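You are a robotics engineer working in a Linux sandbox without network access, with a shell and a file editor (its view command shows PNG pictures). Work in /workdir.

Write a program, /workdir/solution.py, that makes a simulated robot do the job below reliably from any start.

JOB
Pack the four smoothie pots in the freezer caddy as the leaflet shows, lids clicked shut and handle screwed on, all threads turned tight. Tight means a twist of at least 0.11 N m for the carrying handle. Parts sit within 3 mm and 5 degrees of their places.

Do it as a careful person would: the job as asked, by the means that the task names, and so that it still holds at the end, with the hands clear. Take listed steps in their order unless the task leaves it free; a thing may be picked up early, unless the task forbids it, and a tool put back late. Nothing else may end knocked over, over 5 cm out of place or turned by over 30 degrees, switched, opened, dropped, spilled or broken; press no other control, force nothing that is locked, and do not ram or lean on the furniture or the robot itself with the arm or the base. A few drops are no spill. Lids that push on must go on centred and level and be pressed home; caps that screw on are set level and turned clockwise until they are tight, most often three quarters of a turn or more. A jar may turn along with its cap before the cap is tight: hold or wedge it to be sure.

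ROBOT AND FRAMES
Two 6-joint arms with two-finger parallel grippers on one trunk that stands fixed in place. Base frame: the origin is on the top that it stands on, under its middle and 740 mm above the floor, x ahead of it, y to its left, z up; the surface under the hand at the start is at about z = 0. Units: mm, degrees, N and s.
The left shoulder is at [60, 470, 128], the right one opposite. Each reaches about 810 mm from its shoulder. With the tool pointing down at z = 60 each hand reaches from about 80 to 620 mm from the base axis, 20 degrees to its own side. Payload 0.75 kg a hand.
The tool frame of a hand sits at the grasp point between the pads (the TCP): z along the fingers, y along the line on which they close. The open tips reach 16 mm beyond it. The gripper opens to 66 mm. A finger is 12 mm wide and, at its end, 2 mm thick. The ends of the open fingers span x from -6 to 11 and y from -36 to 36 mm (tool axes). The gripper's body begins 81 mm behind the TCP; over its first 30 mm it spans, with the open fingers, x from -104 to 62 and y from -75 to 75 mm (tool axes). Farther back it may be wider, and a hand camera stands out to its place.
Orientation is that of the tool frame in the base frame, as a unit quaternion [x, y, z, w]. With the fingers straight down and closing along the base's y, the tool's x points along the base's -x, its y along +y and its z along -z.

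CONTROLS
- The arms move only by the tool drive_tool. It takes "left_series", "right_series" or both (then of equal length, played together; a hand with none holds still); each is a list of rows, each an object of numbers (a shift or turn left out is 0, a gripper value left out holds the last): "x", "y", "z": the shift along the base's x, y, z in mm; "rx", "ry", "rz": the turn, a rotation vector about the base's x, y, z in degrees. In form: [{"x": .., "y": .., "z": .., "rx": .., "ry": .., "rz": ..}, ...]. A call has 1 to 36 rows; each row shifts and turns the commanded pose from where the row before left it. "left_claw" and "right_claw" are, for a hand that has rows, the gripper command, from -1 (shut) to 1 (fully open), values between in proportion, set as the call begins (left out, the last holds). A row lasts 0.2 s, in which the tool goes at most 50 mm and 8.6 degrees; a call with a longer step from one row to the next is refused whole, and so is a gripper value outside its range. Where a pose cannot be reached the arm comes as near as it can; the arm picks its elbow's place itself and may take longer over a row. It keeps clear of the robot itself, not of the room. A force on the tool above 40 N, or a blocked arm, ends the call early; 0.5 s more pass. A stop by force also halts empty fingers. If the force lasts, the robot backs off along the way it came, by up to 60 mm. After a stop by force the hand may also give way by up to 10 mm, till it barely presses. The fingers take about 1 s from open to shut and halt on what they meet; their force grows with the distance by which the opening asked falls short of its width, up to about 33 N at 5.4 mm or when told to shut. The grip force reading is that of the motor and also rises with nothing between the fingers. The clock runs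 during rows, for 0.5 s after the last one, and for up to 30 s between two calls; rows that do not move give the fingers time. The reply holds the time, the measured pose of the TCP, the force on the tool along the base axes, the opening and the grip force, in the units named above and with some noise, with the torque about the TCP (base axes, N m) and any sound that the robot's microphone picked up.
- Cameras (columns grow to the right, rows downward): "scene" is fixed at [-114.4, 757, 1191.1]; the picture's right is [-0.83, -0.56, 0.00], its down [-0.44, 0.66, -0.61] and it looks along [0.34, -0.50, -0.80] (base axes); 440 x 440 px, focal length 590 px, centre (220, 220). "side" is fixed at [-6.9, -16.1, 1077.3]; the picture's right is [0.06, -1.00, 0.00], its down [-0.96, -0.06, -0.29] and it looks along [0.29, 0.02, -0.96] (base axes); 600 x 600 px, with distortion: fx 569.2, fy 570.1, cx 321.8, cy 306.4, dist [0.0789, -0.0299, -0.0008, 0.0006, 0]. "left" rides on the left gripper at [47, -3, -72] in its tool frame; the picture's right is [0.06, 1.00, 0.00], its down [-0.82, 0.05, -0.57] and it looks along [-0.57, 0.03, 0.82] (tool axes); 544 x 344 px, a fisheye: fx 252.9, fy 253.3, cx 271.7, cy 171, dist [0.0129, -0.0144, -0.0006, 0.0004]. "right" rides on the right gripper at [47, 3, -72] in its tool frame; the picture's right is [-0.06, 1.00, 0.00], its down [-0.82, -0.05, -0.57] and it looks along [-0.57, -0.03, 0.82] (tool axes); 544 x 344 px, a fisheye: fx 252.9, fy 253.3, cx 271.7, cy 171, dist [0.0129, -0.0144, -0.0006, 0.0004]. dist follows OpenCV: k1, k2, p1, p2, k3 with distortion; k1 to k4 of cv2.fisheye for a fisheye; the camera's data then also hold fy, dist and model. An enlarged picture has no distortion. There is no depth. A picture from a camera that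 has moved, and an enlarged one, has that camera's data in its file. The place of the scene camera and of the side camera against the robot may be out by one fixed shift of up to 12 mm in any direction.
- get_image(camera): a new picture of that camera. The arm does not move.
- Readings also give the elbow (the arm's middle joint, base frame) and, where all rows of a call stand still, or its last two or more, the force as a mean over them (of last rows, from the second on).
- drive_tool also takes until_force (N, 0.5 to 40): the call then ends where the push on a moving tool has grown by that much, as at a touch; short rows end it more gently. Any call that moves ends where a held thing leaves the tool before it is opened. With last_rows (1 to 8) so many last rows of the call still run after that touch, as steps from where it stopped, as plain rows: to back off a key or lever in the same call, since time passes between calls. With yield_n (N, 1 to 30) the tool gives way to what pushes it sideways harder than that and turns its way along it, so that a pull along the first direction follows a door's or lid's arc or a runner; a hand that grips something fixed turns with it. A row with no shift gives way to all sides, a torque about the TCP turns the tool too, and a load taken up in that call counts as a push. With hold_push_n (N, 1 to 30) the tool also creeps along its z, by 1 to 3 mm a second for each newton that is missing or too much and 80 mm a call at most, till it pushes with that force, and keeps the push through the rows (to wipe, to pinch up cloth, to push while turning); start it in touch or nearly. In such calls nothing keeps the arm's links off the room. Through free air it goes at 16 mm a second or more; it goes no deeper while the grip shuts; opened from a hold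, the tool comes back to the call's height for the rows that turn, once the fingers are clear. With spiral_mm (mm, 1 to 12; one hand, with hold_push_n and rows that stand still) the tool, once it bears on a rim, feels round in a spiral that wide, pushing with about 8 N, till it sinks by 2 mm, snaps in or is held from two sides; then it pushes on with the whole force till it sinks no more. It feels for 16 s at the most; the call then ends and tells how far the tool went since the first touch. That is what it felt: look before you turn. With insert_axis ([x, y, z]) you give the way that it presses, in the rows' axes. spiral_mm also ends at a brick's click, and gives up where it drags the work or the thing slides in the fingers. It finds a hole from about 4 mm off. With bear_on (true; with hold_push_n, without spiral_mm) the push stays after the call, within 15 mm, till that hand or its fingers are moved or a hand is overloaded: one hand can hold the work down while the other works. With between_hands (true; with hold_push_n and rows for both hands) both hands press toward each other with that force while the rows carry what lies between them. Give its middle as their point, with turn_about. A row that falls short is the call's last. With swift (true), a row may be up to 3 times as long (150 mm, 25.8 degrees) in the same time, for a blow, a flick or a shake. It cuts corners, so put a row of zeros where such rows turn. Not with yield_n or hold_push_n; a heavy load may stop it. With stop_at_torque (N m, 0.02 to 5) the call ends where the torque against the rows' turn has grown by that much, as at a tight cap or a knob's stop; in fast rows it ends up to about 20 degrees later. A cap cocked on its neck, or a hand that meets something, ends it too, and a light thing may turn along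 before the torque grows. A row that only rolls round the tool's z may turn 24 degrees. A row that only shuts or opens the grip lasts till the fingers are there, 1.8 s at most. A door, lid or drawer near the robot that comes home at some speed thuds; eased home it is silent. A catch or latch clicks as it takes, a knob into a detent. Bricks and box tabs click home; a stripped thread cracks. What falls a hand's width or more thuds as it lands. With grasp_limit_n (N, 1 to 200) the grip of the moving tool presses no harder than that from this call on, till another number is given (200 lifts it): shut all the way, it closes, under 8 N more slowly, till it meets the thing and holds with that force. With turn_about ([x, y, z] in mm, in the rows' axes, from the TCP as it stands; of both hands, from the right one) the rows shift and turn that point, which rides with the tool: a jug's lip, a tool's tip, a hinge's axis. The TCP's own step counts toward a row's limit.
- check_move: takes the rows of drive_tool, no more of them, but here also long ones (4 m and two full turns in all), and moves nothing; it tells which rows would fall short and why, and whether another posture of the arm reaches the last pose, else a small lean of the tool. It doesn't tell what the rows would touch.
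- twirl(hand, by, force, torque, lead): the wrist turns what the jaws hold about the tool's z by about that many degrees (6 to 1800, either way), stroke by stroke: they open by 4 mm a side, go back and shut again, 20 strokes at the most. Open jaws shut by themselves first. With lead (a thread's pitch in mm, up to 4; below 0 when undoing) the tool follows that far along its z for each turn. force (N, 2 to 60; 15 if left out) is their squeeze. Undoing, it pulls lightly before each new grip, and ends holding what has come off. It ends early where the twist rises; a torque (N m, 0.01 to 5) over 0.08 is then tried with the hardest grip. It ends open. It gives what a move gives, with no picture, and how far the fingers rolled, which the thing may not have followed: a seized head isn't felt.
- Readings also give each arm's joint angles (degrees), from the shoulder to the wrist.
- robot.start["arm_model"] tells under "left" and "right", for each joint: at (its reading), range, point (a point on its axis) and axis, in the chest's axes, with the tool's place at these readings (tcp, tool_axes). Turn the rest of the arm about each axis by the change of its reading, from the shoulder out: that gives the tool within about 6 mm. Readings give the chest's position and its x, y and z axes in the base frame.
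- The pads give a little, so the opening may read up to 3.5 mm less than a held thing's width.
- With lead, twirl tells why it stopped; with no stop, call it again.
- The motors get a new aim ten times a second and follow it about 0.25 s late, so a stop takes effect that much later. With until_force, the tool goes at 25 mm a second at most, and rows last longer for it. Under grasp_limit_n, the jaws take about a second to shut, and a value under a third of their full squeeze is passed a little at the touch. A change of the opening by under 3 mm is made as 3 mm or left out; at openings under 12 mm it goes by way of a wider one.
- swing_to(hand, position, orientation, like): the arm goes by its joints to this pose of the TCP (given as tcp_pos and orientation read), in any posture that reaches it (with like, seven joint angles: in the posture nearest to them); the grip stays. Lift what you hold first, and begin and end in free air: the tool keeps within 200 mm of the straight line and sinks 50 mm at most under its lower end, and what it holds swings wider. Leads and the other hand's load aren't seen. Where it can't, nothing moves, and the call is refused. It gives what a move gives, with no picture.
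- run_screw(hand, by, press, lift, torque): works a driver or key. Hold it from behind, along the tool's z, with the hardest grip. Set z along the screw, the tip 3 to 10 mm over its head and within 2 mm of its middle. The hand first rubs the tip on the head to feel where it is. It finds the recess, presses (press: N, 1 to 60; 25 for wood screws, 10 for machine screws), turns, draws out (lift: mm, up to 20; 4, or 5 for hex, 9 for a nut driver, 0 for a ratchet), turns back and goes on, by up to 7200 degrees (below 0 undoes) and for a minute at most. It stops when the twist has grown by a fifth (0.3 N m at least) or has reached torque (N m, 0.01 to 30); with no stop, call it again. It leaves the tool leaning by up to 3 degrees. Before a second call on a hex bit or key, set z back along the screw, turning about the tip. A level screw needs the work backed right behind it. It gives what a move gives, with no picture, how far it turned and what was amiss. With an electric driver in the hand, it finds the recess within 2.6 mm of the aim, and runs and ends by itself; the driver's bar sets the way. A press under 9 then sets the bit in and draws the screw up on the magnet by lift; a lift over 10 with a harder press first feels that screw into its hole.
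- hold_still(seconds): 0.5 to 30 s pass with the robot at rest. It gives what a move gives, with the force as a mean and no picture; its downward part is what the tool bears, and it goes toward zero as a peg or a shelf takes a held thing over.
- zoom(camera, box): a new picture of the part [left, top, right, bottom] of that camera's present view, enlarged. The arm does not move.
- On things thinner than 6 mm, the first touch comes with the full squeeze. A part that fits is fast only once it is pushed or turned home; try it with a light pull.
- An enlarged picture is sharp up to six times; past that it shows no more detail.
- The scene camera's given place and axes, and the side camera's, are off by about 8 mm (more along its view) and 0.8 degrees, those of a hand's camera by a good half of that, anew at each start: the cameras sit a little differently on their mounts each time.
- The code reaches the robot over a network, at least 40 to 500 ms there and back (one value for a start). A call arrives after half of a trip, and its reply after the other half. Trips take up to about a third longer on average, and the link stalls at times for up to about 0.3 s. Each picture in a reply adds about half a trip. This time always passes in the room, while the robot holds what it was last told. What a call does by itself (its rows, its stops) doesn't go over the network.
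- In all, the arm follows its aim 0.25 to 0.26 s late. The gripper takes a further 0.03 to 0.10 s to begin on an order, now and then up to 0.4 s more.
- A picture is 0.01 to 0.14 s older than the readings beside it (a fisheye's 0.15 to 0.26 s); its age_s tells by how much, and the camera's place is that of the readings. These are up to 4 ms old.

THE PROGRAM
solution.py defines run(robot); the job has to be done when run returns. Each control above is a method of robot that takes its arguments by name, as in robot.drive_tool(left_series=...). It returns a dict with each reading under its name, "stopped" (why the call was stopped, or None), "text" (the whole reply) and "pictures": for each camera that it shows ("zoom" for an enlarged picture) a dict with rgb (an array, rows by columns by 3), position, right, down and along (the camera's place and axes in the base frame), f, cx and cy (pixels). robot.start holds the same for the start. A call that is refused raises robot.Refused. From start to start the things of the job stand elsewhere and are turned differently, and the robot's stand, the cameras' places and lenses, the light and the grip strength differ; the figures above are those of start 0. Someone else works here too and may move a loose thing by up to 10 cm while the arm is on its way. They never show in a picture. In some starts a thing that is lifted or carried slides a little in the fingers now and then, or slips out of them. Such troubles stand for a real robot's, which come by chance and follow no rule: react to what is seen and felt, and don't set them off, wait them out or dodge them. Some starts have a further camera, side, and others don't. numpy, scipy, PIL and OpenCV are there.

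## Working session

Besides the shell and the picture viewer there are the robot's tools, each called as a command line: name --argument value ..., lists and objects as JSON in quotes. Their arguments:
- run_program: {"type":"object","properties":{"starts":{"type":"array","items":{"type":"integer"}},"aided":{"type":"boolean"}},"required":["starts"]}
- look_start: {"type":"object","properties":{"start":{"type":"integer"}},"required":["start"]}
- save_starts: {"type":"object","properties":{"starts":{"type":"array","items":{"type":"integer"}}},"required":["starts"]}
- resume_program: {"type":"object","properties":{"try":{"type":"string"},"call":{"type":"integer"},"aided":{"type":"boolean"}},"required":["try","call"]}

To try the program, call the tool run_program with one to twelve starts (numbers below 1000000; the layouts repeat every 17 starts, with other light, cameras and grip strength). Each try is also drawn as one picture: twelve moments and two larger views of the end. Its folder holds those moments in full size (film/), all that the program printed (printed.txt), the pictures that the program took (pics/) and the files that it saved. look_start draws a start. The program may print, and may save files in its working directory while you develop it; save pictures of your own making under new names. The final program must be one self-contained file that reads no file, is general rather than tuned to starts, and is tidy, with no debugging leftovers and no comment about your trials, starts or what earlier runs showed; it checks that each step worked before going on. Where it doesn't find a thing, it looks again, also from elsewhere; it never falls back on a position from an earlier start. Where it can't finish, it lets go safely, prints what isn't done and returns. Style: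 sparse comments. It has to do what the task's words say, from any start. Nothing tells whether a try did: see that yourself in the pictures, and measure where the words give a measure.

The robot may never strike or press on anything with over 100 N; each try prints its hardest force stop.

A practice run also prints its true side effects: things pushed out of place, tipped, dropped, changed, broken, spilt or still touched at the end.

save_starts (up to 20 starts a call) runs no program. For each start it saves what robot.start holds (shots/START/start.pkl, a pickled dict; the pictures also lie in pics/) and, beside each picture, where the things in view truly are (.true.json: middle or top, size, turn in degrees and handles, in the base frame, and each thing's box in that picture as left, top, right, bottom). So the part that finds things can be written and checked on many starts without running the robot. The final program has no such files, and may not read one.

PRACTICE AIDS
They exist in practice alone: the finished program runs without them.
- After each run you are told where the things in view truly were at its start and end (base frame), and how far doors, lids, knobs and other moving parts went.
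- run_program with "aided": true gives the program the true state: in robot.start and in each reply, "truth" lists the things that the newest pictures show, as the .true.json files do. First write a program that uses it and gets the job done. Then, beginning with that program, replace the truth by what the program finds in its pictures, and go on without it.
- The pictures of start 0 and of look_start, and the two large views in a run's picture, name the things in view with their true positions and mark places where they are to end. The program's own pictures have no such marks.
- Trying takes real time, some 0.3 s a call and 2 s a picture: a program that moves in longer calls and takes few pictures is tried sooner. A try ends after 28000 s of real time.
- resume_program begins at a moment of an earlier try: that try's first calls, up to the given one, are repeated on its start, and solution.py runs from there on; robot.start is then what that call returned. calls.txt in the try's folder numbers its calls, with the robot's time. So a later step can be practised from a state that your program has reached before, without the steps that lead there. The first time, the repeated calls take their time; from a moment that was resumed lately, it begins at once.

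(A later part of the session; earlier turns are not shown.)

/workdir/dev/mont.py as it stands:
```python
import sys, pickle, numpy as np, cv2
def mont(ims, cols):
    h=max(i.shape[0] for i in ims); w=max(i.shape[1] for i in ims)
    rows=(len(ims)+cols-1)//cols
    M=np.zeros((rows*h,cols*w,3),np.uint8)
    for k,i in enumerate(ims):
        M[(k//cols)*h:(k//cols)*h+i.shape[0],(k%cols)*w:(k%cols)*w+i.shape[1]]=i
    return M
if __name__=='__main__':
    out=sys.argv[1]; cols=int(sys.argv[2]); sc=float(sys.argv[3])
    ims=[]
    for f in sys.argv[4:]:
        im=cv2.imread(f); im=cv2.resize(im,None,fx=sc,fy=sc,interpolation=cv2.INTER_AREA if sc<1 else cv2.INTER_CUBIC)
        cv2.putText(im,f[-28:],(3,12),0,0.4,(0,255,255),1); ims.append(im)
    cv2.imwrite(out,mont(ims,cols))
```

View /workdir/dev/m1.png

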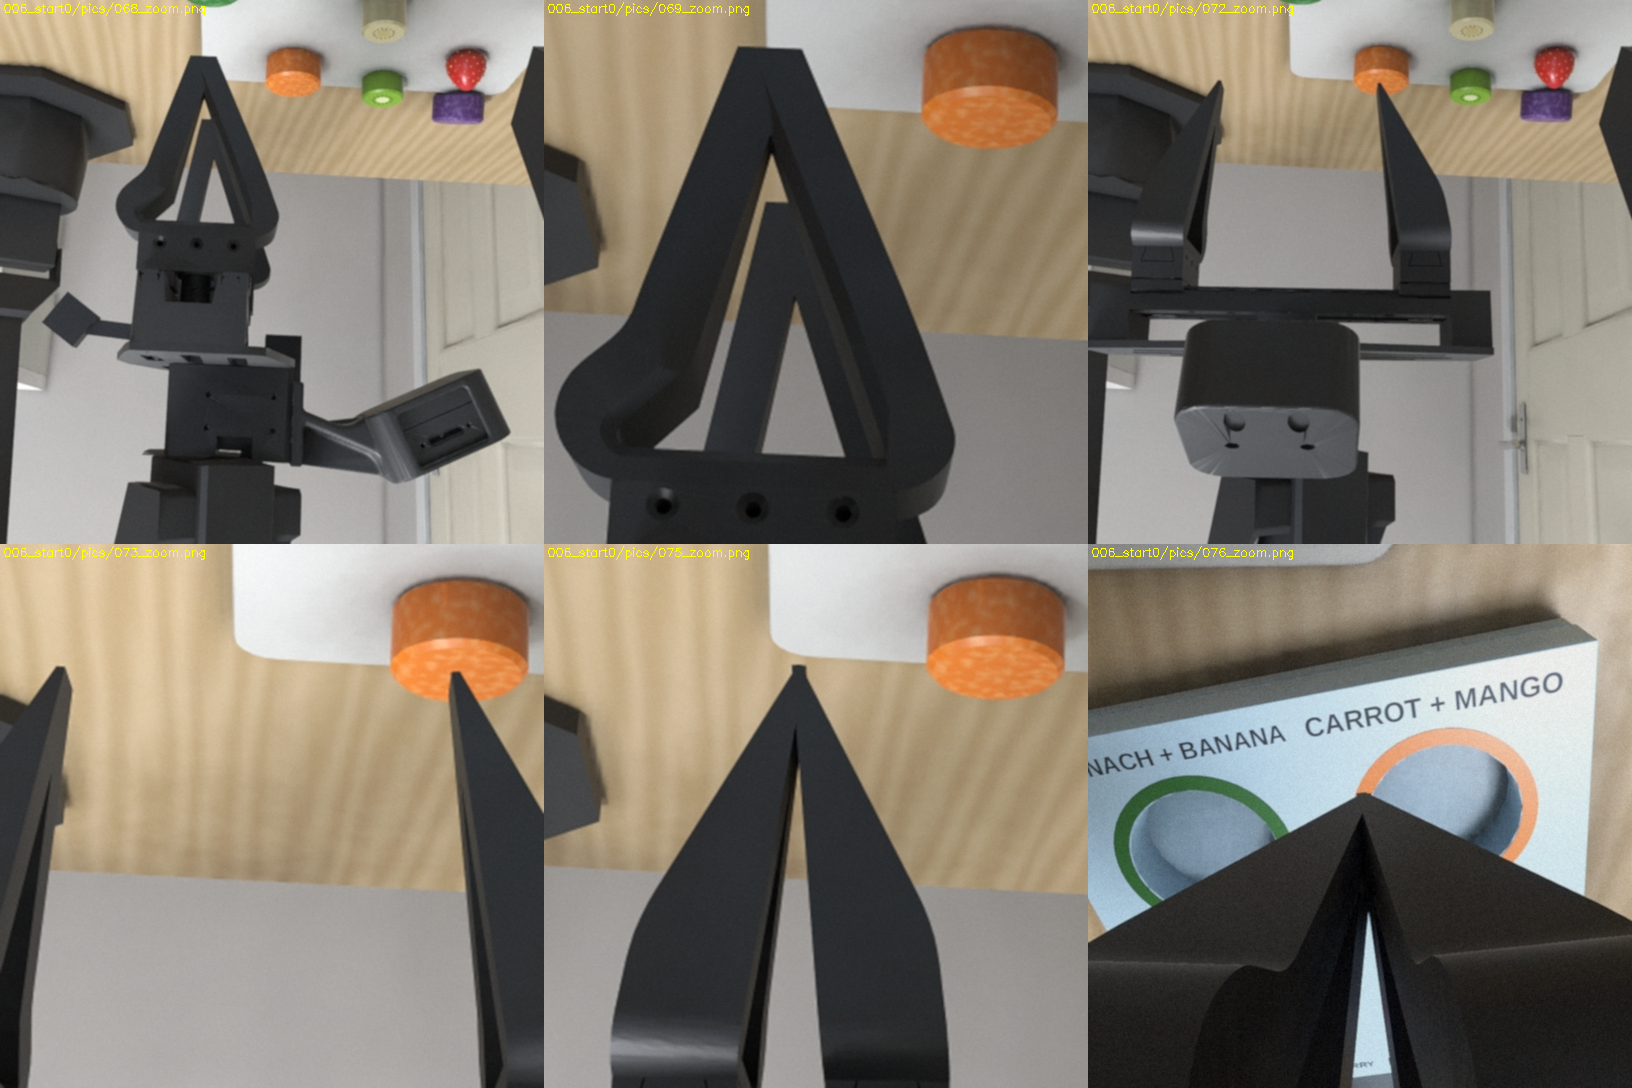

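```bash
cd /workdir; mkdir -p src; cat > src/a_base.py <<'EOF'
import cv2
import numpy as np
from scipy import ndimage
from scipy.optimize import least_squares
from scipy.spatial.transform import Rotation

UP = np.array([0.0, 0.0, 1.0])
DOWN = np.diag([-1.0, 1.0, -1.0])
JOINTS = [0, 1, 3, 4, 5, 6]
OPEN = 66.0
TIP = 16.0


class Trouble(Exception):
    """A step that could not be done."""


# ---------------------------------------------------------------- geometry

def norm(v):
    return np.linalg.norm(v, axis=-1)


def unit(v):
    return np.asarray(v, float) / (norm(v)[..., None] + 1e-12)


def turn(vector):
    return cv2.Rodrigues(np.radians(np.asarray(vector, float)))[0]


def yawed(angle):
    return turn(UP * angle)


def rotvec(rot):
    return Rotation.from_matrix(rot).as_rotvec(degrees=True)


def angle_between(a, b):
    return np.degrees(np.arccos(np.clip(unit(a) @ unit(b), -1, 1)))


def bearing(v):
    return np.degrees(np.arctan2(v[1], v[0]))


def wrap(angle, period=360):
    return (angle + period / 2) % period - period / 2


def swing(a, b):
    """The shortest rotation that takes direction a to direction b."""
    axis = np.cross(a, b)
    return turn(unit(axis if norm(axis) > 1e-9 else np.cross(a, [1, 0.3, 0])) * angle_between(a, b))


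def frame(rot=np.eye(3), pos=(0, 0, 0)):
    out = np.eye(4)
    out[:3, :3], out[:3, 3] = rot, pos
    return out


def inverse(pose):
    return frame(pose[:3, :3].T, -pose[:3, :3].T @ pose[:3, 3])


def carry(pose, points):
    return np.asarray(points, float) @ pose[:3, :3].T + pose[:3, 3]


def moved(pose, shift=(0, 0, 0), rotation=(0, 0, 0)):
    return frame(turn(rotation) @ pose[:3, :3], pose[:3, 3] + shift)


def difference(a, b):
    """The shift and turn, in base axes, that lead from pose b to pose a."""
    return np.r_[a[:3, 3] - b[:3, 3], rotvec(a[:3, :3] @ b[:3, :3].T)]


def squared(axes):
    u, _, v = np.linalg.svd(np.array(axes, float).T)
    return u @ v


def circle(radius, z=0.0, count=48):
    a = np.arange(count) * 2 * np.pi / count
    return np.c_[radius * np.cos(a), radius * np.sin(a), np.full(count, float(z))]


def block(xs, ys, zs):
    return np.array([[x, y, z] for x in xs for y in ys for z in zs], float)


def finger_points(width, side):
    """Corners of one finger in the tool frame."""
    rings = [(TIP, 6, 0, 1.5), (-26, 23, 3, 25), (-53, 35, 5, 26), (-81, 25, 5, 26)]
    return np.array([[x * half, side * (width / 2 + y), z]
                     for z, half, *ys in rings for x in (-1, 1) for y in ys])


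# ---------------------------------------------------------------- pictures

class View:
    """A picture with its camera's pose in the base frame."""

    def __init__(self, picture, pose, tool=None, width=OPEN):
        self.data, self.pose, self.tool, self.width = picture, pose, tool, width
        self.rgb = picture.get("rgb")

    def pixels(self, local):
        d = self.data
        r = norm(local[..., :2]) + 1e-9
        if d.get("model") == "fisheye":
            a = np.minimum(np.arctan2(r, local[..., 2]), 1.5)
            scale = a * (1 + sum(k * a ** (2 * i + 2) for i, k in enumerate(d["dist"]))) / r
        else:
            scale = 1 / np.maximum(local[..., 2], 1e-3)
        return local[..., :2] * scale[..., None] * [d["f"], d.get("fy", d["f"])] + [d["cx"], d["cy"]]

    def project(self, points):
        return self.pixels(carry(inverse(self.pose), points))

    def rays(self, uv):
        """Directions in the camera's frame; for enlarged pictures."""
        xy = (np.asarray(uv, float) - [self.data["cx"], self.data["cy"]]) / self.data["f"]
        return np.concatenate([xy, np.ones_like(xy[..., :1])], -1)

    def free(self):
        """1 where the picture shows the scene, 0 on the fingers and outside the lens."""
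        mask = np.ones(self.rgb.shape[:2], np.uint8)
        if self.data.get("model") == "fisheye":
            v, u = np.indices(mask.shape)
            mask[np.hypot(u - self.data["cx"], v - self.data["cy"]) > self.data["f"] * 1.02] = 0
        for side in (-1, 1):
            corners = finger_points(self.width, side)[:12]
            t = np.linspace(0, 1, 6)[:, None, None]
            edges = np.concatenate([corners[a:a + 4] * (1 - t) + corners[a + 4:a + 8] * t for a in (0, 4)])
            uv = np.clip(self.project(carry(self.tool, edges.reshape(-1, 3))), -4000, 4000)
            cv2.fillConvexPoly(mask, cv2.convexHull(uv.round().astype(np.int32)), 0)
        return cv2.erode(mask, np.ones((3, 3), np.uint8), iterations=int(1 + self.data["f"] / 120)).astype(np.float32)


def sample(image, uv):
    uv = (np.clip(uv, -1e4, 1e4) - 0.5).astype(np.float32)
    return cv2.remap(image, uv[..., 0], uv[..., 1], cv2.INTER_LINEAR)


def ground(centre, half, step, z):
    """A square grid of points on a level plane."""
    g = np.arange(-half, half + step / 2, step)
    x, y = np.meshgrid(centre[0] + g, centre[1] + g, indexing="ij")
    return np.stack([x, y, np.full_like(x, z)], -1)


def outward(view, points, tangents, outs):
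    """Pixels of contour points, and the picture's normals there."""
    uv = view.project(points)
    along = view.project(points + 0.1 * tangents) - uv
    normals = unit(np.c_[along[:, 1], -along[:, 0]])
    return uv, normals * np.sign(((view.project(points + 0.1 * outs) - uv) * normals).sum(1))[:, None]


def find_edges(image, free, uv, normals, reach, floor):
    """Follows each normal to where the image falls most; gives the points and which are sound."""
    steps = np.arange(-reach - 2, reach + 2.01, 0.5)
    lines = uv[:, None] + steps[None, :, None] * normals[:, None]
    fall = -2 * ndimage.gaussian_filter1d(sample(image, lines), 1.8, axis=1, order=1)
    fall *= ndimage.minimum_filter1d(sample(free, lines), 9, axis=1) > 0.99
    best = np.argmax((fall * np.exp(-0.5 * (steps / reach) ** 2))[:, 4:-4], 1) + 4
    before, at, after = (fall[np.arange(len(uv)), best + i] for i in (-1, 0, 1))
    offset = steps[best] + np.clip(0.25 * (after - before) / np.maximum(2 * at - before - after, 1e-9), -1, 1)
    return uv + offset[:, None] * normals, (at > floor) & (before > 0) & (after > 0)
EOF
cat > src/b_arm.py <<'EOF'


# ---------------------------------------------------------------- arms

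class Arm:
    """One arm: its kinematics, its calibration, and moves that allow for the joints' friction."""

    def __init__(self, robot, side):
        self.robot, self.side = robot, side
        start = robot.start
        model = start["arm_model"][side]
        chest = np.round(start["chest position"])
        self.at = np.array(model["at"])[JOINTS]
        self.limits = np.array(model["range"])[JOINTS]
        self.points = np.array(model["point"])[JOINTS] + chest
        self.axes = unit(np.array(model["axis"])[JOINTS])
        self.home = frame(squared(model["tool_axes"]), model["tcp"] + chest)
        self.shoulder = self.points[1]
        self.sign = np.sign(self.shoulder[1])
        self.lens = {k: v for k, v in start["pictures"][side].items() if k != "rgb"}
        self.given_mount = inverse(self.home) @ self.given_pose(self.lens)
        self.mount = self.given_mount
        self.offset, self.flange = np.zeros(6), np.eye(4)
        self.trim = np.zeros((2, 6))
        self.heading = np.zeros(6)
        self.aim = None
        self.take(start)

    @staticmethod
    def given_pose(picture):
        return frame(squared([picture[k] for k in ("right", "down", "along")]), picture["position"])

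    def chain(self, q):
        pose, points, axes = np.eye(4), [], []
        for point, axis, angle in zip(self.points, self.axes, q - self.at):
            points.append(carry(pose, point))
            axes.append(pose[:3, :3] @ axis)
            rot = turn(axis * angle)
            pose = pose @ frame(rot, point - rot @ point)
        return pose @ self.home, np.array(points), np.array(axes)

    def jacobian(self, q):
        pose, points, axes = self.chain(q)
        return pose, np.r_[np.radians(np.cross(axes, pose[:3, 3] - points)).T, axes.T]

    def joints_for(self, pose, q):
        for _ in range(25):
            now, jac = self.jacobian(q)
            step = np.linalg.solve(jac.T @ jac + 1e-6 * np.eye(6), jac.T @ difference(pose, now))
            q = q + step * min(1, 20 / (abs(step).max() + 1e-9))
            if abs(step).max() < 2e-3:
                return q
        return None

    def true_pose(self, q):
        return self.chain(q + self.offset)[0] @ self.flange

    @property
    def pose(self):
        return self.true_pose(self.q)

    def azimuth(self, point):
        return bearing(point[:2] - self.shoulder[:2])

    def posed(self, point, yaw=0.0, lean=0.0):
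        """A tool pose with the fingers leaning outward, turned by yaw from the arm's plane."""
        return frame(yawed(self.azimuth(np.asarray(point)) + yaw) @ turn([0, -lean, 0]) @ DOWN, point)

    def solve(self, pose, seed=None):
        """Joint readings at which the tool is truly at this pose, or None."""
        if norm(carry(pose, [0, 0, -200]) - self.shoulder) > 596:
            return None
        if seed is None:
            azimuth = self.azimuth(carry(pose, [0, 0, -200]))
            roll = wrap(bearing(pose[:3, 1]) - 90 - azimuth)
            seed = np.array([-self.sign * azimuth, 10, 85, 0, 75, self.sign * roll])
        q = self.joints_for(pose @ inverse(self.flange), seed)
        if q is None:
            return None
        q = q - self.offset
        inside = (q > self.limits[:, 0] + 6).all() and (q < self.limits[:, 1] - 6).all()
        return q if inside and q[2] > 28 and q[4] > 12 and abs(q[3]) < 110 else None

    def take(self, reply):
        self.reply = reply
        self.width = reply[self.side + "_width"]
        q = np.array(reply[self.side + "_joint angles"])[JOINTS]
        pose, jac = self.jacobian(q)
        miss = reply[self.side + "_tcp_pos"] - pose[:3, 3]
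        self.q = q + jac[:3].T @ np.linalg.solve(jac[:3] @ jac[:3].T + 25 * np.eye(3), miss)
        return reply

    def lag(self, q, heading):
        """How far the command must lead each joint that moves this way."""
        pose, points, _ = self.chain(q)
        out = unit(np.r_[points[4, :2] - self.shoulder[:2], 0])
        wrist = (points[4] - self.shoulder) @ out
        forearm = (points[4] - points[2]) @ out
        hand = (pose[:3, 3] - points[4]) @ out
        rising = np.array([0.2, 0.3 - 0.0011 * wrist, 0.1 - 0.0003 * forearm, 0.2, 0.15 - 0.0005 * hand, 0.15])
        falling = np.array([-0.2, -0.45 - 0.0046 * wrist, -0.3 - 0.0017 * forearm, -0.2, -0.25 - 0.002 * hand, -0.15])
        rising, falling = rising + self.trim[0], falling + self.trim[1]
        return (rising + falling) / 2 + heading * (rising - falling) / 2

    def drive(self, rows, claw=None, **options):
        keys = ("x", "y", "z", "rx", "ry", "rz")
        options[self.side + "_series"] = [dict(zip(keys, map(float, row))) for row in rows]
        if claw is not None:
            options[self.side + "_claw"] = float(np.clip(2 * claw / OPEN - 1, -1, 1))
        return self.take(self.robot.drive_tool(**options))

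    def anchor(self):
        """Gives the arm a known command where it stands."""
        aim = self.q + self.lag(self.q, 0)
        pose = self.chain(aim)[0]
        self.take(self.robot.swing_to(
            hand=self.side, position=pose[:3, 3].tolist(),
            orientation=Rotation.from_matrix(pose[:3, :3]).as_quat().tolist(),
            like=np.insert(aim, 2, 0).tolist()))
        self.aim, self.heading = aim, np.zeros(6)

    def route(self, goal, speed):
        """Joint waypoints, one for each row, to the joints goal; reach and height change evenly."""
        first, last = self.pose, self.true_pose(goal)
        ends = [p[:3, 3] - self.shoulder for p in (first, last)]
        gap = difference(last, first)
        count = int(np.ceil(max(norm(gap[:3]) / speed, norm(gap[3:]) / 6, abs(goal - self.q).max() / 6, 1)))
        path = []
        for t in np.arange(1, count) / count:
            q = self.q + t * (goal - self.q)
            pose = self.true_pose(q)
            reach = norm(ends[0][:2]) * (1 - t) + norm(ends[1][:2]) * t
            pose[:2, 3] = self.shoulder[:2] + reach * unit(pose[:2, 3] - self.shoulder[:2])
            pose[2, 3] = first[2, 3] * (1 - t) + last[2, 3] * t
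            better = self.solve(pose, q)
            path.append(q if better is None else better)
        return path + [goal]

    def go(self, pose, speed=30.0, claw=None, rest=1):
        """Moves the tool to a true pose at about speed mm a row."""
        goal = self.solve(pose)
        if goal is None:
            raise Trouble("a pose is out of the %s arm's reach" % self.side)
        if self.aim is None:
            self.anchor()
        begin = previous = self.q
        lead = self.aim - self.q
        rows, command = [], self.chain(self.aim)[0]
        for q in self.route(goal, speed):
            moving = abs(q - previous) > 0.03
            self.heading = np.where(moving, np.sign(q - previous), self.heading)
            lead = np.where(moving, self.lag(q, self.heading), lead)
            self.aim, previous = q + lead, q
            following = self.chain(self.aim)[0]
            step = difference(following, command)
            parts = int(max(norm(step[:3]) / 48, norm(step[3:]) / 8.4)) + 1
            rows += [step / parts] * parts
            command = following
        rows += [np.zeros(6)] * rest
        for i in range(0, len(rows), 36):
            if self.drive(rows[i:i + 36], claw)["stopped"]:
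                self.aim = None
                raise Trouble("the %s arm was stopped: %s" % (self.side, self.reply["stopped"]))
        self.learn(begin, goal)

    def learn(self, begin, goal):
        miss = goal - self.q
        sure = (abs(goal - begin) > 0.06) & (abs(miss) < 1.5)
        gain = np.where(abs(self.q - begin) > 0.1, 0.6, 1.0)
        for way, row in ((1, 0), (-1, 1)):
            self.trim[row] += np.where(sure & (self.heading == way), gain * miss, 0)
        self.trim = np.clip(self.trim, -0.8, 0.8)

    def settle(self, pose, tolerance=0.7, tries=5, speed=12.0):
        for _ in range(tries):
            self.go(pose, speed)
            miss = difference(pose, self.pose)
            if norm(miss[:2]) < tolerance and abs(miss[2]) < 1.5 * tolerance and norm(miss[3:]) < 1:
                break
        return miss

    def look(self, points=None, box=None):
        """A picture from the hand camera, enlarged to these points or this box if given."""
        if points is not None:
            uv = View(self.lens, self.pose @ self.mount).project(points)
            size = np.array([2 * self.lens["cx"], 2 * self.lens["cy"]]).round() - 2
            side = np.clip(np.ptp(uv, axis=0).max() + 8, 60, size[1])
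            corner = np.clip((uv.min(0) + uv.max(0) - side) / 2, 0, size - side)
            box = np.r_[corner, corner + side]
        if box is None:
            picture = self.robot.get_image(camera=self.side)["pictures"][self.side]
        else:
            picture = self.robot.zoom(camera=self.side, box=[int(v) for v in box])["pictures"]["zoom"]
        q = self.joints_for(self.given_pose(picture) @ inverse(self.given_mount), self.q)
        view = View(picture, None, None, self.width)
        view.q = self.q if q is None else q
        return self.placed(view)

    def placed(self, view):
        view.tool = self.true_pose(view.q)
        view.pose = view.tool @ self.mount
        return view

    def find_fingertips(self, views):
        """Sets the camera's place on the hand from where the open fingertips show."""
        bright = np.max([v.rgb.max(2) for v in views], 0).astype(np.float32)
        probe = View(views[0].data, self.mount)
        rays = []
        for side in (-1, 1):
            corner = np.array([6, side * (OPEN / 2 + 1.2), TIP])
            middle = probe.project(np.array([6.0, 0, TIP]))[0]
            dark = bright < 0.5 * np.median(bright[:40]) + 15
            dark[:, slice(int(middle), None) if side < 0 else slice(0, int(middle))] = False
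            labels, _ = ndimage.label(ndimage.binary_opening(dark, iterations=1))
            sizes = np.bincount(labels.ravel())[1:]
            if not len(sizes):
                return False
            v, u = np.nonzero(labels == 1 + sizes.argmax())
            best = np.argsort(v + 0.45 * side * u)[:4]
            uv = np.array([u[best].mean(), v[best].mean()]) + 0.5
            if norm(uv - probe.project(corner)) > 0.2 * probe.data["f"]:
                return False
            rays.append((self.mount[:3, :3] @ unit(probe.rays(uv)), corner))
        across = [np.eye(3) - np.outer(ray, ray) for ray, _ in rays]
        place = np.linalg.solve(sum(across), sum(a @ corner for a, (_, corner) in zip(across, rays)))
        self.mount = frame(self.mount[:3, :3], place)
        return True
EOF
cat > src/c_caddy.py <<'EOF'


# ---------------------------------------------------------------- the caddy

DECK = 34.0
WELLS = {"green": (-44, 44), "orange": (44, 44), "pink": (-44, -44), "purple": (44, -44)}
RING_HUES = {"green": (-105, 35), "orange": (-42, 14), "pink": (2, 22), "purple": (45, 22)}
RING = 33.0


def chroma(rgb):
    """Log of red and of blue over green: shade leaves them nearly alone."""
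    log = np.log(rgb.astype(np.float32) + 8)
    return np.stack([log[..., 0] - log[..., 1], log[..., 2] - log[..., 1]], -1)


def spot_caddy(view, centre, half):
    """A rough pose of the caddy from its four coloured rings, and the score of the match."""
    step = 2.0
    grid = ground(centre, half, step, DECK)
    uv = view.project(grid)
    rgb, free = sample(view.rgb, uv), sample(view.free(), uv)
    tint = chroma(rgb)
    blueness = np.where((free > 0.5) & (rgb[..., 1] > 90), tint[..., 1] - tint[..., 0], -9)
    deck = blueness >= np.sort(blueness.ravel())[-2500]
    tint = tint - np.median(tint[deck], 0)
    hue, strength = np.degrees(np.arctan2(tint[..., 1], tint[..., 0])), np.clip(norm(tint) / 0.25, 0, 1)
    radius = norm(ground((0, 0), 44, step, 0))
    zones = [(radius > 27) & (radius < 34), (radius > 37) & (radius < 44)]
    kernel = (zones[0] / zones[0].sum() - zones[1] / zones[1].sum()).astype(np.float32)
    rings = {}
    for name, (middle, spread) in RING_HUES.items():
        like = strength * np.exp(-0.5 * (wrap(hue - middle) / spread) ** 2) * free * (rgb.max(-1) > 40)
        rings[name] = cv2.filter2D(like.astype(np.float32), -1, kernel, borderType=cv2.BORDER_CONSTANT)
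    wide = {name: np.sqrt(ndimage.maximum_filter(np.maximum(r, 0), 7)) for name, r in rings.items()}
    best = (-1,)
    for yaw in range(0, 360, 4):
        cells = {name: np.round(yawed(yaw)[:2, :2] @ at / step).astype(int) for name, at in WELLS.items()}
        total = cv2.blur(sum(np.roll(wide[name], -cells[name], (0, 1)) for name in WELLS), (3, 3))
        if total.max() > best[0]:
            best = (total.max(), yaw, cells, np.array(np.unravel_index(total.argmax(), total.shape)))
    score, yaw, cells, cell = best
    pose = frame(yawed(yaw), grid[tuple(cell)] * [1, 1, 0])
    seen = []
    for name in WELLS:
        low = np.clip(cell + cells[name] - 5, 0, len(grid) - 11)
        window = rings[name][low[0]:low[0] + 11, low[1]:low[1] + 11]
        seen.append(uv[tuple(low + np.unravel_index(window.argmax(), window.shape))])
    centres = [(*at, DECK) for at in WELLS.values()]

    def misfit(v):
        return np.r_[(view.project(carry(moved(pose, v[:3], v[3:]), centres)) - seen).ravel() / 2, v[2:5] / [15, 4, 4]]

    v = least_squares(misfit, np.zeros(6), loss="soft_l1").x
    return moved(pose, v[:3], v[3:]), score / 4


def caddy_outline():
    ring = circle(1, 0, 72)
    points = [ring * RING + (*at, DECK) for at in WELLS.values()]
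    outs = [-ring] * 4
    for quarter in range(4):
        points.append(block([95], np.linspace(-85, 85, 36), [DECK]) @ yawed(90 * quarter).T)
        outs.append(np.tile(yawed(90 * quarter)[:, 0], (36, 1)))
    return np.concatenate(points), np.concatenate(outs)


def fit_caddy(view, pose, reaches=(14, 8, 4, 3), stiffness=0.01, hidden=None):
    """The caddy's pose as this view shows it, and how many points of its outline agree."""
    points, outs = caddy_outline()
    image = view.rgb[..., 1:].astype(np.float32).mean(2)
    free = view.free() if hidden is None else view.free() * (1 - hidden)
    first = pose
    for reach in reaches:
        away = outs @ pose[:3, :3].T
        uv, normals = outward(view, carry(pose, points), np.cross(pose[:3, 2], away), away)
        edge, good = find_edges(image, free, uv, normals, reach, 2.5)
        if good.sum() < 40:
            return first, 0

        def misfit(v):
            trial = moved(pose, v[:3], v[3:])
            gaps = ((view.project(carry(trial, points[good])) - edge[good]) * normals[good]).sum(1)
            return np.r_[gaps, np.clip(stiffness * difference(trial, first)[2:5] * [1, 4, 4], -50, 50)]

        result = least_squares(misfit, np.zeros(6), loss="cauchy", f_scale=reach / 6)
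        pose = moved(pose, result.x[:3], result.x[3:])
    return pose, int((abs(result.fun[:-3]) < 0.7).sum())


def calibrate(sightings):
    """Fits each arm's joint offsets to views of the caddy; gives the caddy's pose.

    A sighting is (arm, joints, the caddy's pose in the camera's frame).
    """
    arms = list(dict.fromkeys(arm for arm, _, _ in sightings))
    arm, q, seen = sightings[-1]
    guess = arm.true_pose(q) @ arm.mount @ seen
    spread = np.array([0.4, 0.4, 0.4, 2, 2, 4, 0.7, 0.7, 0.7, 0.4, 0.4, 0.4])

    def misfit(v):
        caddy = frame(yawed(v[2]), (v[0], v[1], 0))
        out = []
        for arm, w in zip(arms, v[3:].reshape(-1, 12)):
            arm.offset, arm.flange = w[:6], frame(turn(w[9:]), w[6:9])
            out.append(w / spread)
        for arm, q, seen in sightings:
            out.append(difference(arm.true_pose(q) @ arm.mount @ seen, caddy) / [0.5, 0.5, 0.5, 0.15, 0.15, 0.1])
        return np.concatenate(out)

    v = np.r_[guess[:2, 3], bearing(guess[:3, 0]), np.zeros(12 * len(arms))]
    v = least_squares(misfit, v, loss="soft_l1").x
    worst = abs(misfit(v)[12 * len(arms):]).reshape(-1, 6).max(1)
    return frame(yawed(v[2]), (v[0], v[1], 0)), worst
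EOF
cat > dev/dbg.py <<'EOF'
import sys, pickle, glob, os, time, numpy as np, cv2
np.set_printoptions(suppress=True, linewidth=200, precision=2)
def load(name='core'):
    import types
    m=types.ModuleType(name); sys.modules[name]=m
    src=''.join(open(f).read() for f in sorted(glob.glob('/workdir/src/*.py')))
    open('/tmp/core_%d.py'%os.getpid(),'w').write(src)
    exec(compile(src,'/tmp/core_%d.py'%os.getpid(),'exec'),m.__dict__); return m
def vd(v): return dict(data=v.data,pose=v.pose,tool=v.tool,width=v.width,q=getattr(v,'q',None))
def dv(C,d):
    v=C.View(d['data'],d['pose'],d['tool'],d['width']); v.q=d['q']; return v
EOF
cat > solution.py <<'EOF'
import sys
sys.path.insert(0,'/workdir/dev')
from dbg import *
C=load(); globals().update({k:v for k,v in C.__dict__.items() if not k.startswith('__')})
def run(robot):
    out=open('out.txt','w'); P=lambda *a:print(*a,file=out,flush=True)
    moves=[]; D=dict(start=robot.start,cal=[],survey=[],moves=moves)
    og=Arm.go
    def go(s,pose,*a,**k):
        q0=s.q.copy(); og(s,pose,*a,**k); moves.append((s.side,q0,s.solve(pose),s.q.copy(),s.aim.copy(),s.heading.copy(),s.trim.copy())); P('  go',s.side,difference(pose,s.pose))
    Arm.go=go
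    arms=[Arm(robot,s) for s in('left','right')]
    def park(a): a.go(a.posed([260,a.sign*330,230]))
    for a in arms: park(a)
    a=arms[0]; a.go(a.posed([230,150,230],0,15)); v=a.look(); D['first']=vd(v)
    caddy,sc=spot_caddy(v,(300,0),280); P('spot',sc,caddy[:3,3],bearing(caddy[:3,0]))
    sight=[]
    for a in arms:
        views=[]
        for yaw,lean,dist,dz in((0,20,150,0),(45,10,130,0),(-45,10,130,0),(0,0,110,0),(25,30,190,0),(-25,30,190,0)):
            c=caddy[:3,3]*[1,1,0]+UP*DECK
            for extra in (0,8,16,24,32):
                pose=a.posed(c,yaw,lean+extra); ray=pose[:3,:3]@turn([0,-12,0])@UP
                pose[:3,3]=c-ray*(dist+100)-pose[:3,:3]@a.mount[:3,3]
                if a.solve(pose) is not None and pose[2,3]>125: break
            else: P('skip'); continue
            a.go(pose,rest=2); v=a.look(box=[140,0,404,264]); views.append(v)
        P('tips',a.find_fingertips(views),a.mount[:3,3]-a.given_mount[:3,3])
        for v in views:
            a.placed(v); g,sc=spot_caddy(v,caddy[:2,3],150); g,n=fit_caddy(v,g); P('fit',round(sc,2),n,g[:3,3],rotvec(g[:3,:3]@caddy[:3,:3].T))
            if n>120: sight.append((a,v.q,inverse(v.pose)@g))
        caddy,worst=calibrate(sight); P('cal',caddy[:3,3],bearing(caddy[:3,0]),worst,a.offset,difference(a.flange,np.eye(4)))
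        D['cal']+=[(a.side,vd(a.placed(v))) for v in views]
        park(a)
    P('truth',robot.start['truth'][0])
    D['caddy']=caddy; D['arms']={a.side:dict(offset=a.offset,flange=a.flange,mount=a.mount,given=a.given_mount) for a in arms}
    truth={}
    for a in arms:
        for r,az,z,lean in((200,5,190,0),(200,-30,190,0),(200,-65,190,0),(200,-100,190,0),(370,-80,200,0),(370,-55,200,0),(370,-30,200,0),(370,-5,200,0)):
            p=np.r_[a.shoulder[:2],z]+yawed(az*a.sign)@[r,0,0]
            a.go(a.posed(p,0,lean),rest=2); v=a.look(); D['survey'].append((a.side,vd(v)))
        park(a)
    pickle.dump(D,open('data.pkl','wb'))
EOF
```

```text
(no output)
```

run_program --starts '[7]' --aided true

```text
start 7: the program ran to its end; ended at 107 s after 66 calls; force stops 0; side effects: none; picture: runs/007_start7/film.png
truly, at the start (base frame, mm): freezer caddy middle [374.0, -49.0, 24.0], turned -96.0 degrees; freezer pot middle [482.0, 266.0, 39.0], turned 76.0 degrees; frozen spinach block middle [276.0, -387.0, 19.0], turned -90.0 degrees; banana chunk middle [483.0, -399.0, 16.0], turned 131.0 degrees; freezer pot middle [421.0, 147.0, 39.0], turned 100.0 degrees; frozen carrot block middle [478.0, -227.0, 17.0], turned -82.0 degrees; mango cube middle [237.0, -214.0, 19.0], turned -150.0 degrees; freezer pot middle [350.0, 220.0, 39.0], turned -90.0 degrees; frozen raspberry block middle [482.0, -301.0, 16.0], turned 91.0 degrees; hulled strawberry middle [410.0, -324.0, 22.0], turned 51.0 degrees; freezer pot middle [350.0, 130.0, 39.0], turned -90.0 degrees; frozen blueberry block middle [344.0, -289.0, 19.0], turned -167.0 degrees; kiwi chunk middle [395.0, -201.0, 17.0], turned -15.0 degrees; pot lid middle [372.0, 299.0, 14.0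], turned 171.0 degrees; pot lid middle [202.0, 330.0, 12.0], turned 85.0 degrees; pot lid middle [202.0, 239.0, 12.0], turned 121.0 degrees
truly, at the end (base frame, mm): freezer caddy middle [374.0, -49.0, 24.0], turned -96.0 degrees; freezer pot middle [482.0, 266.0, 39.0], turned 76.0 degrees; frozen spinach block middle [276.0, -387.0, 19.0], turned -90.0 degrees; banana chunk middle [483.0, -399.0, 16.0], turned 131.0 degrees; freezer pot middle [421.0, 147.0, 39.0], turned 100.0 degrees; frozen carrot block middle [478.0, -227.0, 17.0], turned -82.0 degrees; mango cube middle [237.0, -214.0, 19.0], turned -150.0 degrees; freezer pot middle [350.0, 220.0, 39.0], turned -90.0 degrees; frozen raspberry block middle [482.0, -301.0, 16.0], turned 91.0 degrees; hulled strawberry middle [410.0, -324.0, 22.0], turned 51.0 degrees; freezer pot middle [350.0, 130.0, 39.0], turned -90.0 degrees; frozen blueberry block middle [344.0, -289.0, 19.0], turned -167.0 degrees; kiwi chunk middle [395.0, -201.0, 17.0], turned -15.0 degrees; pot lid middle [372.0, 299.0, 14.0], turned 171.0 degrees; pot lid middle [202.0, 330.0, 12.0], turned 85.0 degrees; pot lid middle [202.0, 239.0, 12.0], turned 121.0 degrees
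```

```bash
cd /workdir; cat runs/007_start7/out.txt; python3 dev/mont.py dev/m1.png 4 0.8 $(ls runs/007_start7/pics/*_{left,right}.png | sort | tail -16)
```

```text
  go left [ 0.15 -0.11 -1.1   0.37  0.35 -0.32]
  go right [-0.14  0.2  -2.02 -0.18  0.6   0.03]
  go left [-1.07 -1.2   1.69 -0.44 -0.09  0.21]
spot 0.7045646 [352.49 -29.35 -10.85] -92.32312191839539
  go left [ 0.43 -0.04  0.39 -0.03 -0.02 -0.31]
  go left [ 2.47  2.36  1.85 -0.16  0.05  0.38]
  go left [-0.56  0.39  1.35  0.13 -0.17 -0.05]
  go left [-1.37  0.33 -0.4  -0.08  0.15  0.08]
  go left [ 1.9  -1.07  0.57  0.4  -0.3   0.06]
  go left [-0.03  0.26  0.01  0.08  0.18 -0.07]
tips True [-1.8  -2.39 -5.61]
fit 0.8 390 [354.25 -38.39   0.21] [-1.31  2.16 -0.21]
fit 0.78 377 [353.25 -38.3   -1.62] [-1.36  2.08 -1.7 ]
fit 0.8 376 [354.95 -42.07   9.1 ] [-1.55  1.26 -2.42]
fit 0.78 357 [355.52 -40.23   4.02] [-1.38  2.01 -1.53]
fit 0.61 404 [355.2  -23.68 -15.85] [-0.25  2.22  0.94]
fit 0.71 425 [357.92 -48.49  13.14] [-2.78  1.6  -0.62]
cal [399.32 -31.77   0.  ] -93.77984377461691 [0.92 0.86 0.6  0.51 2.81 1.19] [ 0.    0.45  0.09 -6.43 -2.54 -0.77] [ 1.41 -0.04  3.2  -0.24 -0.61  0.01]
  go left [-2.34  0.05 -1.15  0.11  0.24 -0.22]
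  go right [-2.17 -1.39  0.25  0.   -0.18 -0.05]
  go right [ 0.27  2.03 -0.63  0.08 -0.06  0.21]
  go right [-0.13 -1.68 -0.04 -0.05  0.22 -0.4 ]
  go right [ 0.1   1.07 -0.13  0.05  0.21  0.39]
  go right [-0.13  0.72  0.96 -0.05  0.29  0.01]
  go right [ 0.47 -1.06  0.29 -0.24 -0.09  0.19]
tips True [ 0.28 -0.03  4.83]
fit 0.79 346 [380.85 -55.61   2.  ] [-2.45 -2.16  1.73]
fit 0.71 319 [379.41 -55.2    1.04] [-1.78 -1.53  1.78]
fit 0.78 322 [381.16 -56.2    4.29] [-2.35 -1.33  1.52]
fit 0.74 305 [380.33 -55.46   2.72] [-2.17 -1.57  1.76]
fit 0.82 377 [376.25 -55.88  -2.5 ] [-2.06 -2.5   1.87]
fit 0.84 387 [382.68 -54.09   6.55] [-3.01 -2.44  1.28]
cal [376.16 -46.64   0.  ] -96.191111003387 [0.94 0.83 0.59 0.4  2.87 1.58 0.51 1.61 0.58 1.07 0.75 0.94] [-0.59 -0.02  0.42  1.74 -1.1   3.69] [ 1.06  0.29  1.3  -0.19  0.01  0.03]
  go right [-2.05  1.45 -1.53 -0.44  0.21  0.22]
truth {'name': 'freezer caddy', 'centre': [374.0, -49.0, 24.0], 'size': [190.0, 190.0, 48.0], 'yaw': -96.0, 'tilt': 0, 'foot_top_z': [0.0, 48.0]}
  go left [ 1.41  2.04 -0.55 -0.22  0.02  0.36]
  go left [ 3.79 -1.27 -0.37 -0.12 -0.17  0.54]
  go left [-1.22  1.16  1.11  0.11  0.08 -0.17]
  go left [ 0.1  -1.04 -4.6   0.77 -0.34 -0.46]
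  go left [-5.94  0.91 -0.3   0.03  0.12 -0.15]
  go left [-0.22  4.04  4.17 -0.37 -0.26  0.18]
  go left [ 2.46  0.66  1.19 -0.21 -0.3  -0.16]
  go left [-1.49 -1.82  0.18  0.02  0.36 -0.05]
  go left [ 0.26  0.21  0.32  0.04 -0.09 -0.02]
  go right [-2.58  0.82  0.54  0.05 -0.23 -0.38]
  go right [ 0.44  0.75 -0.83 -0.17  0.39  0.31]
  go right [ 0.49  2.47  0.58  0.56 -0.18  0.13]
  go right [-2.65  1.71  0.53  0.48  0.05  0.04]
  go right [ 3.69 -0.57  0.79  0.39 -0.09 -0.27]
  go right [ 0.25 -0.83 -2.53 -0.44  0.41 -0.16]
  go right [ 0.53 -0.37 -0.39 -0.   -0.06  0.12]
  go right [-0.22  0.63  0.95 -0.1  -0.16  0.06]
  go right [ 1.54 -2.48 -3.49 -0.4   0.38 -0.23]
```

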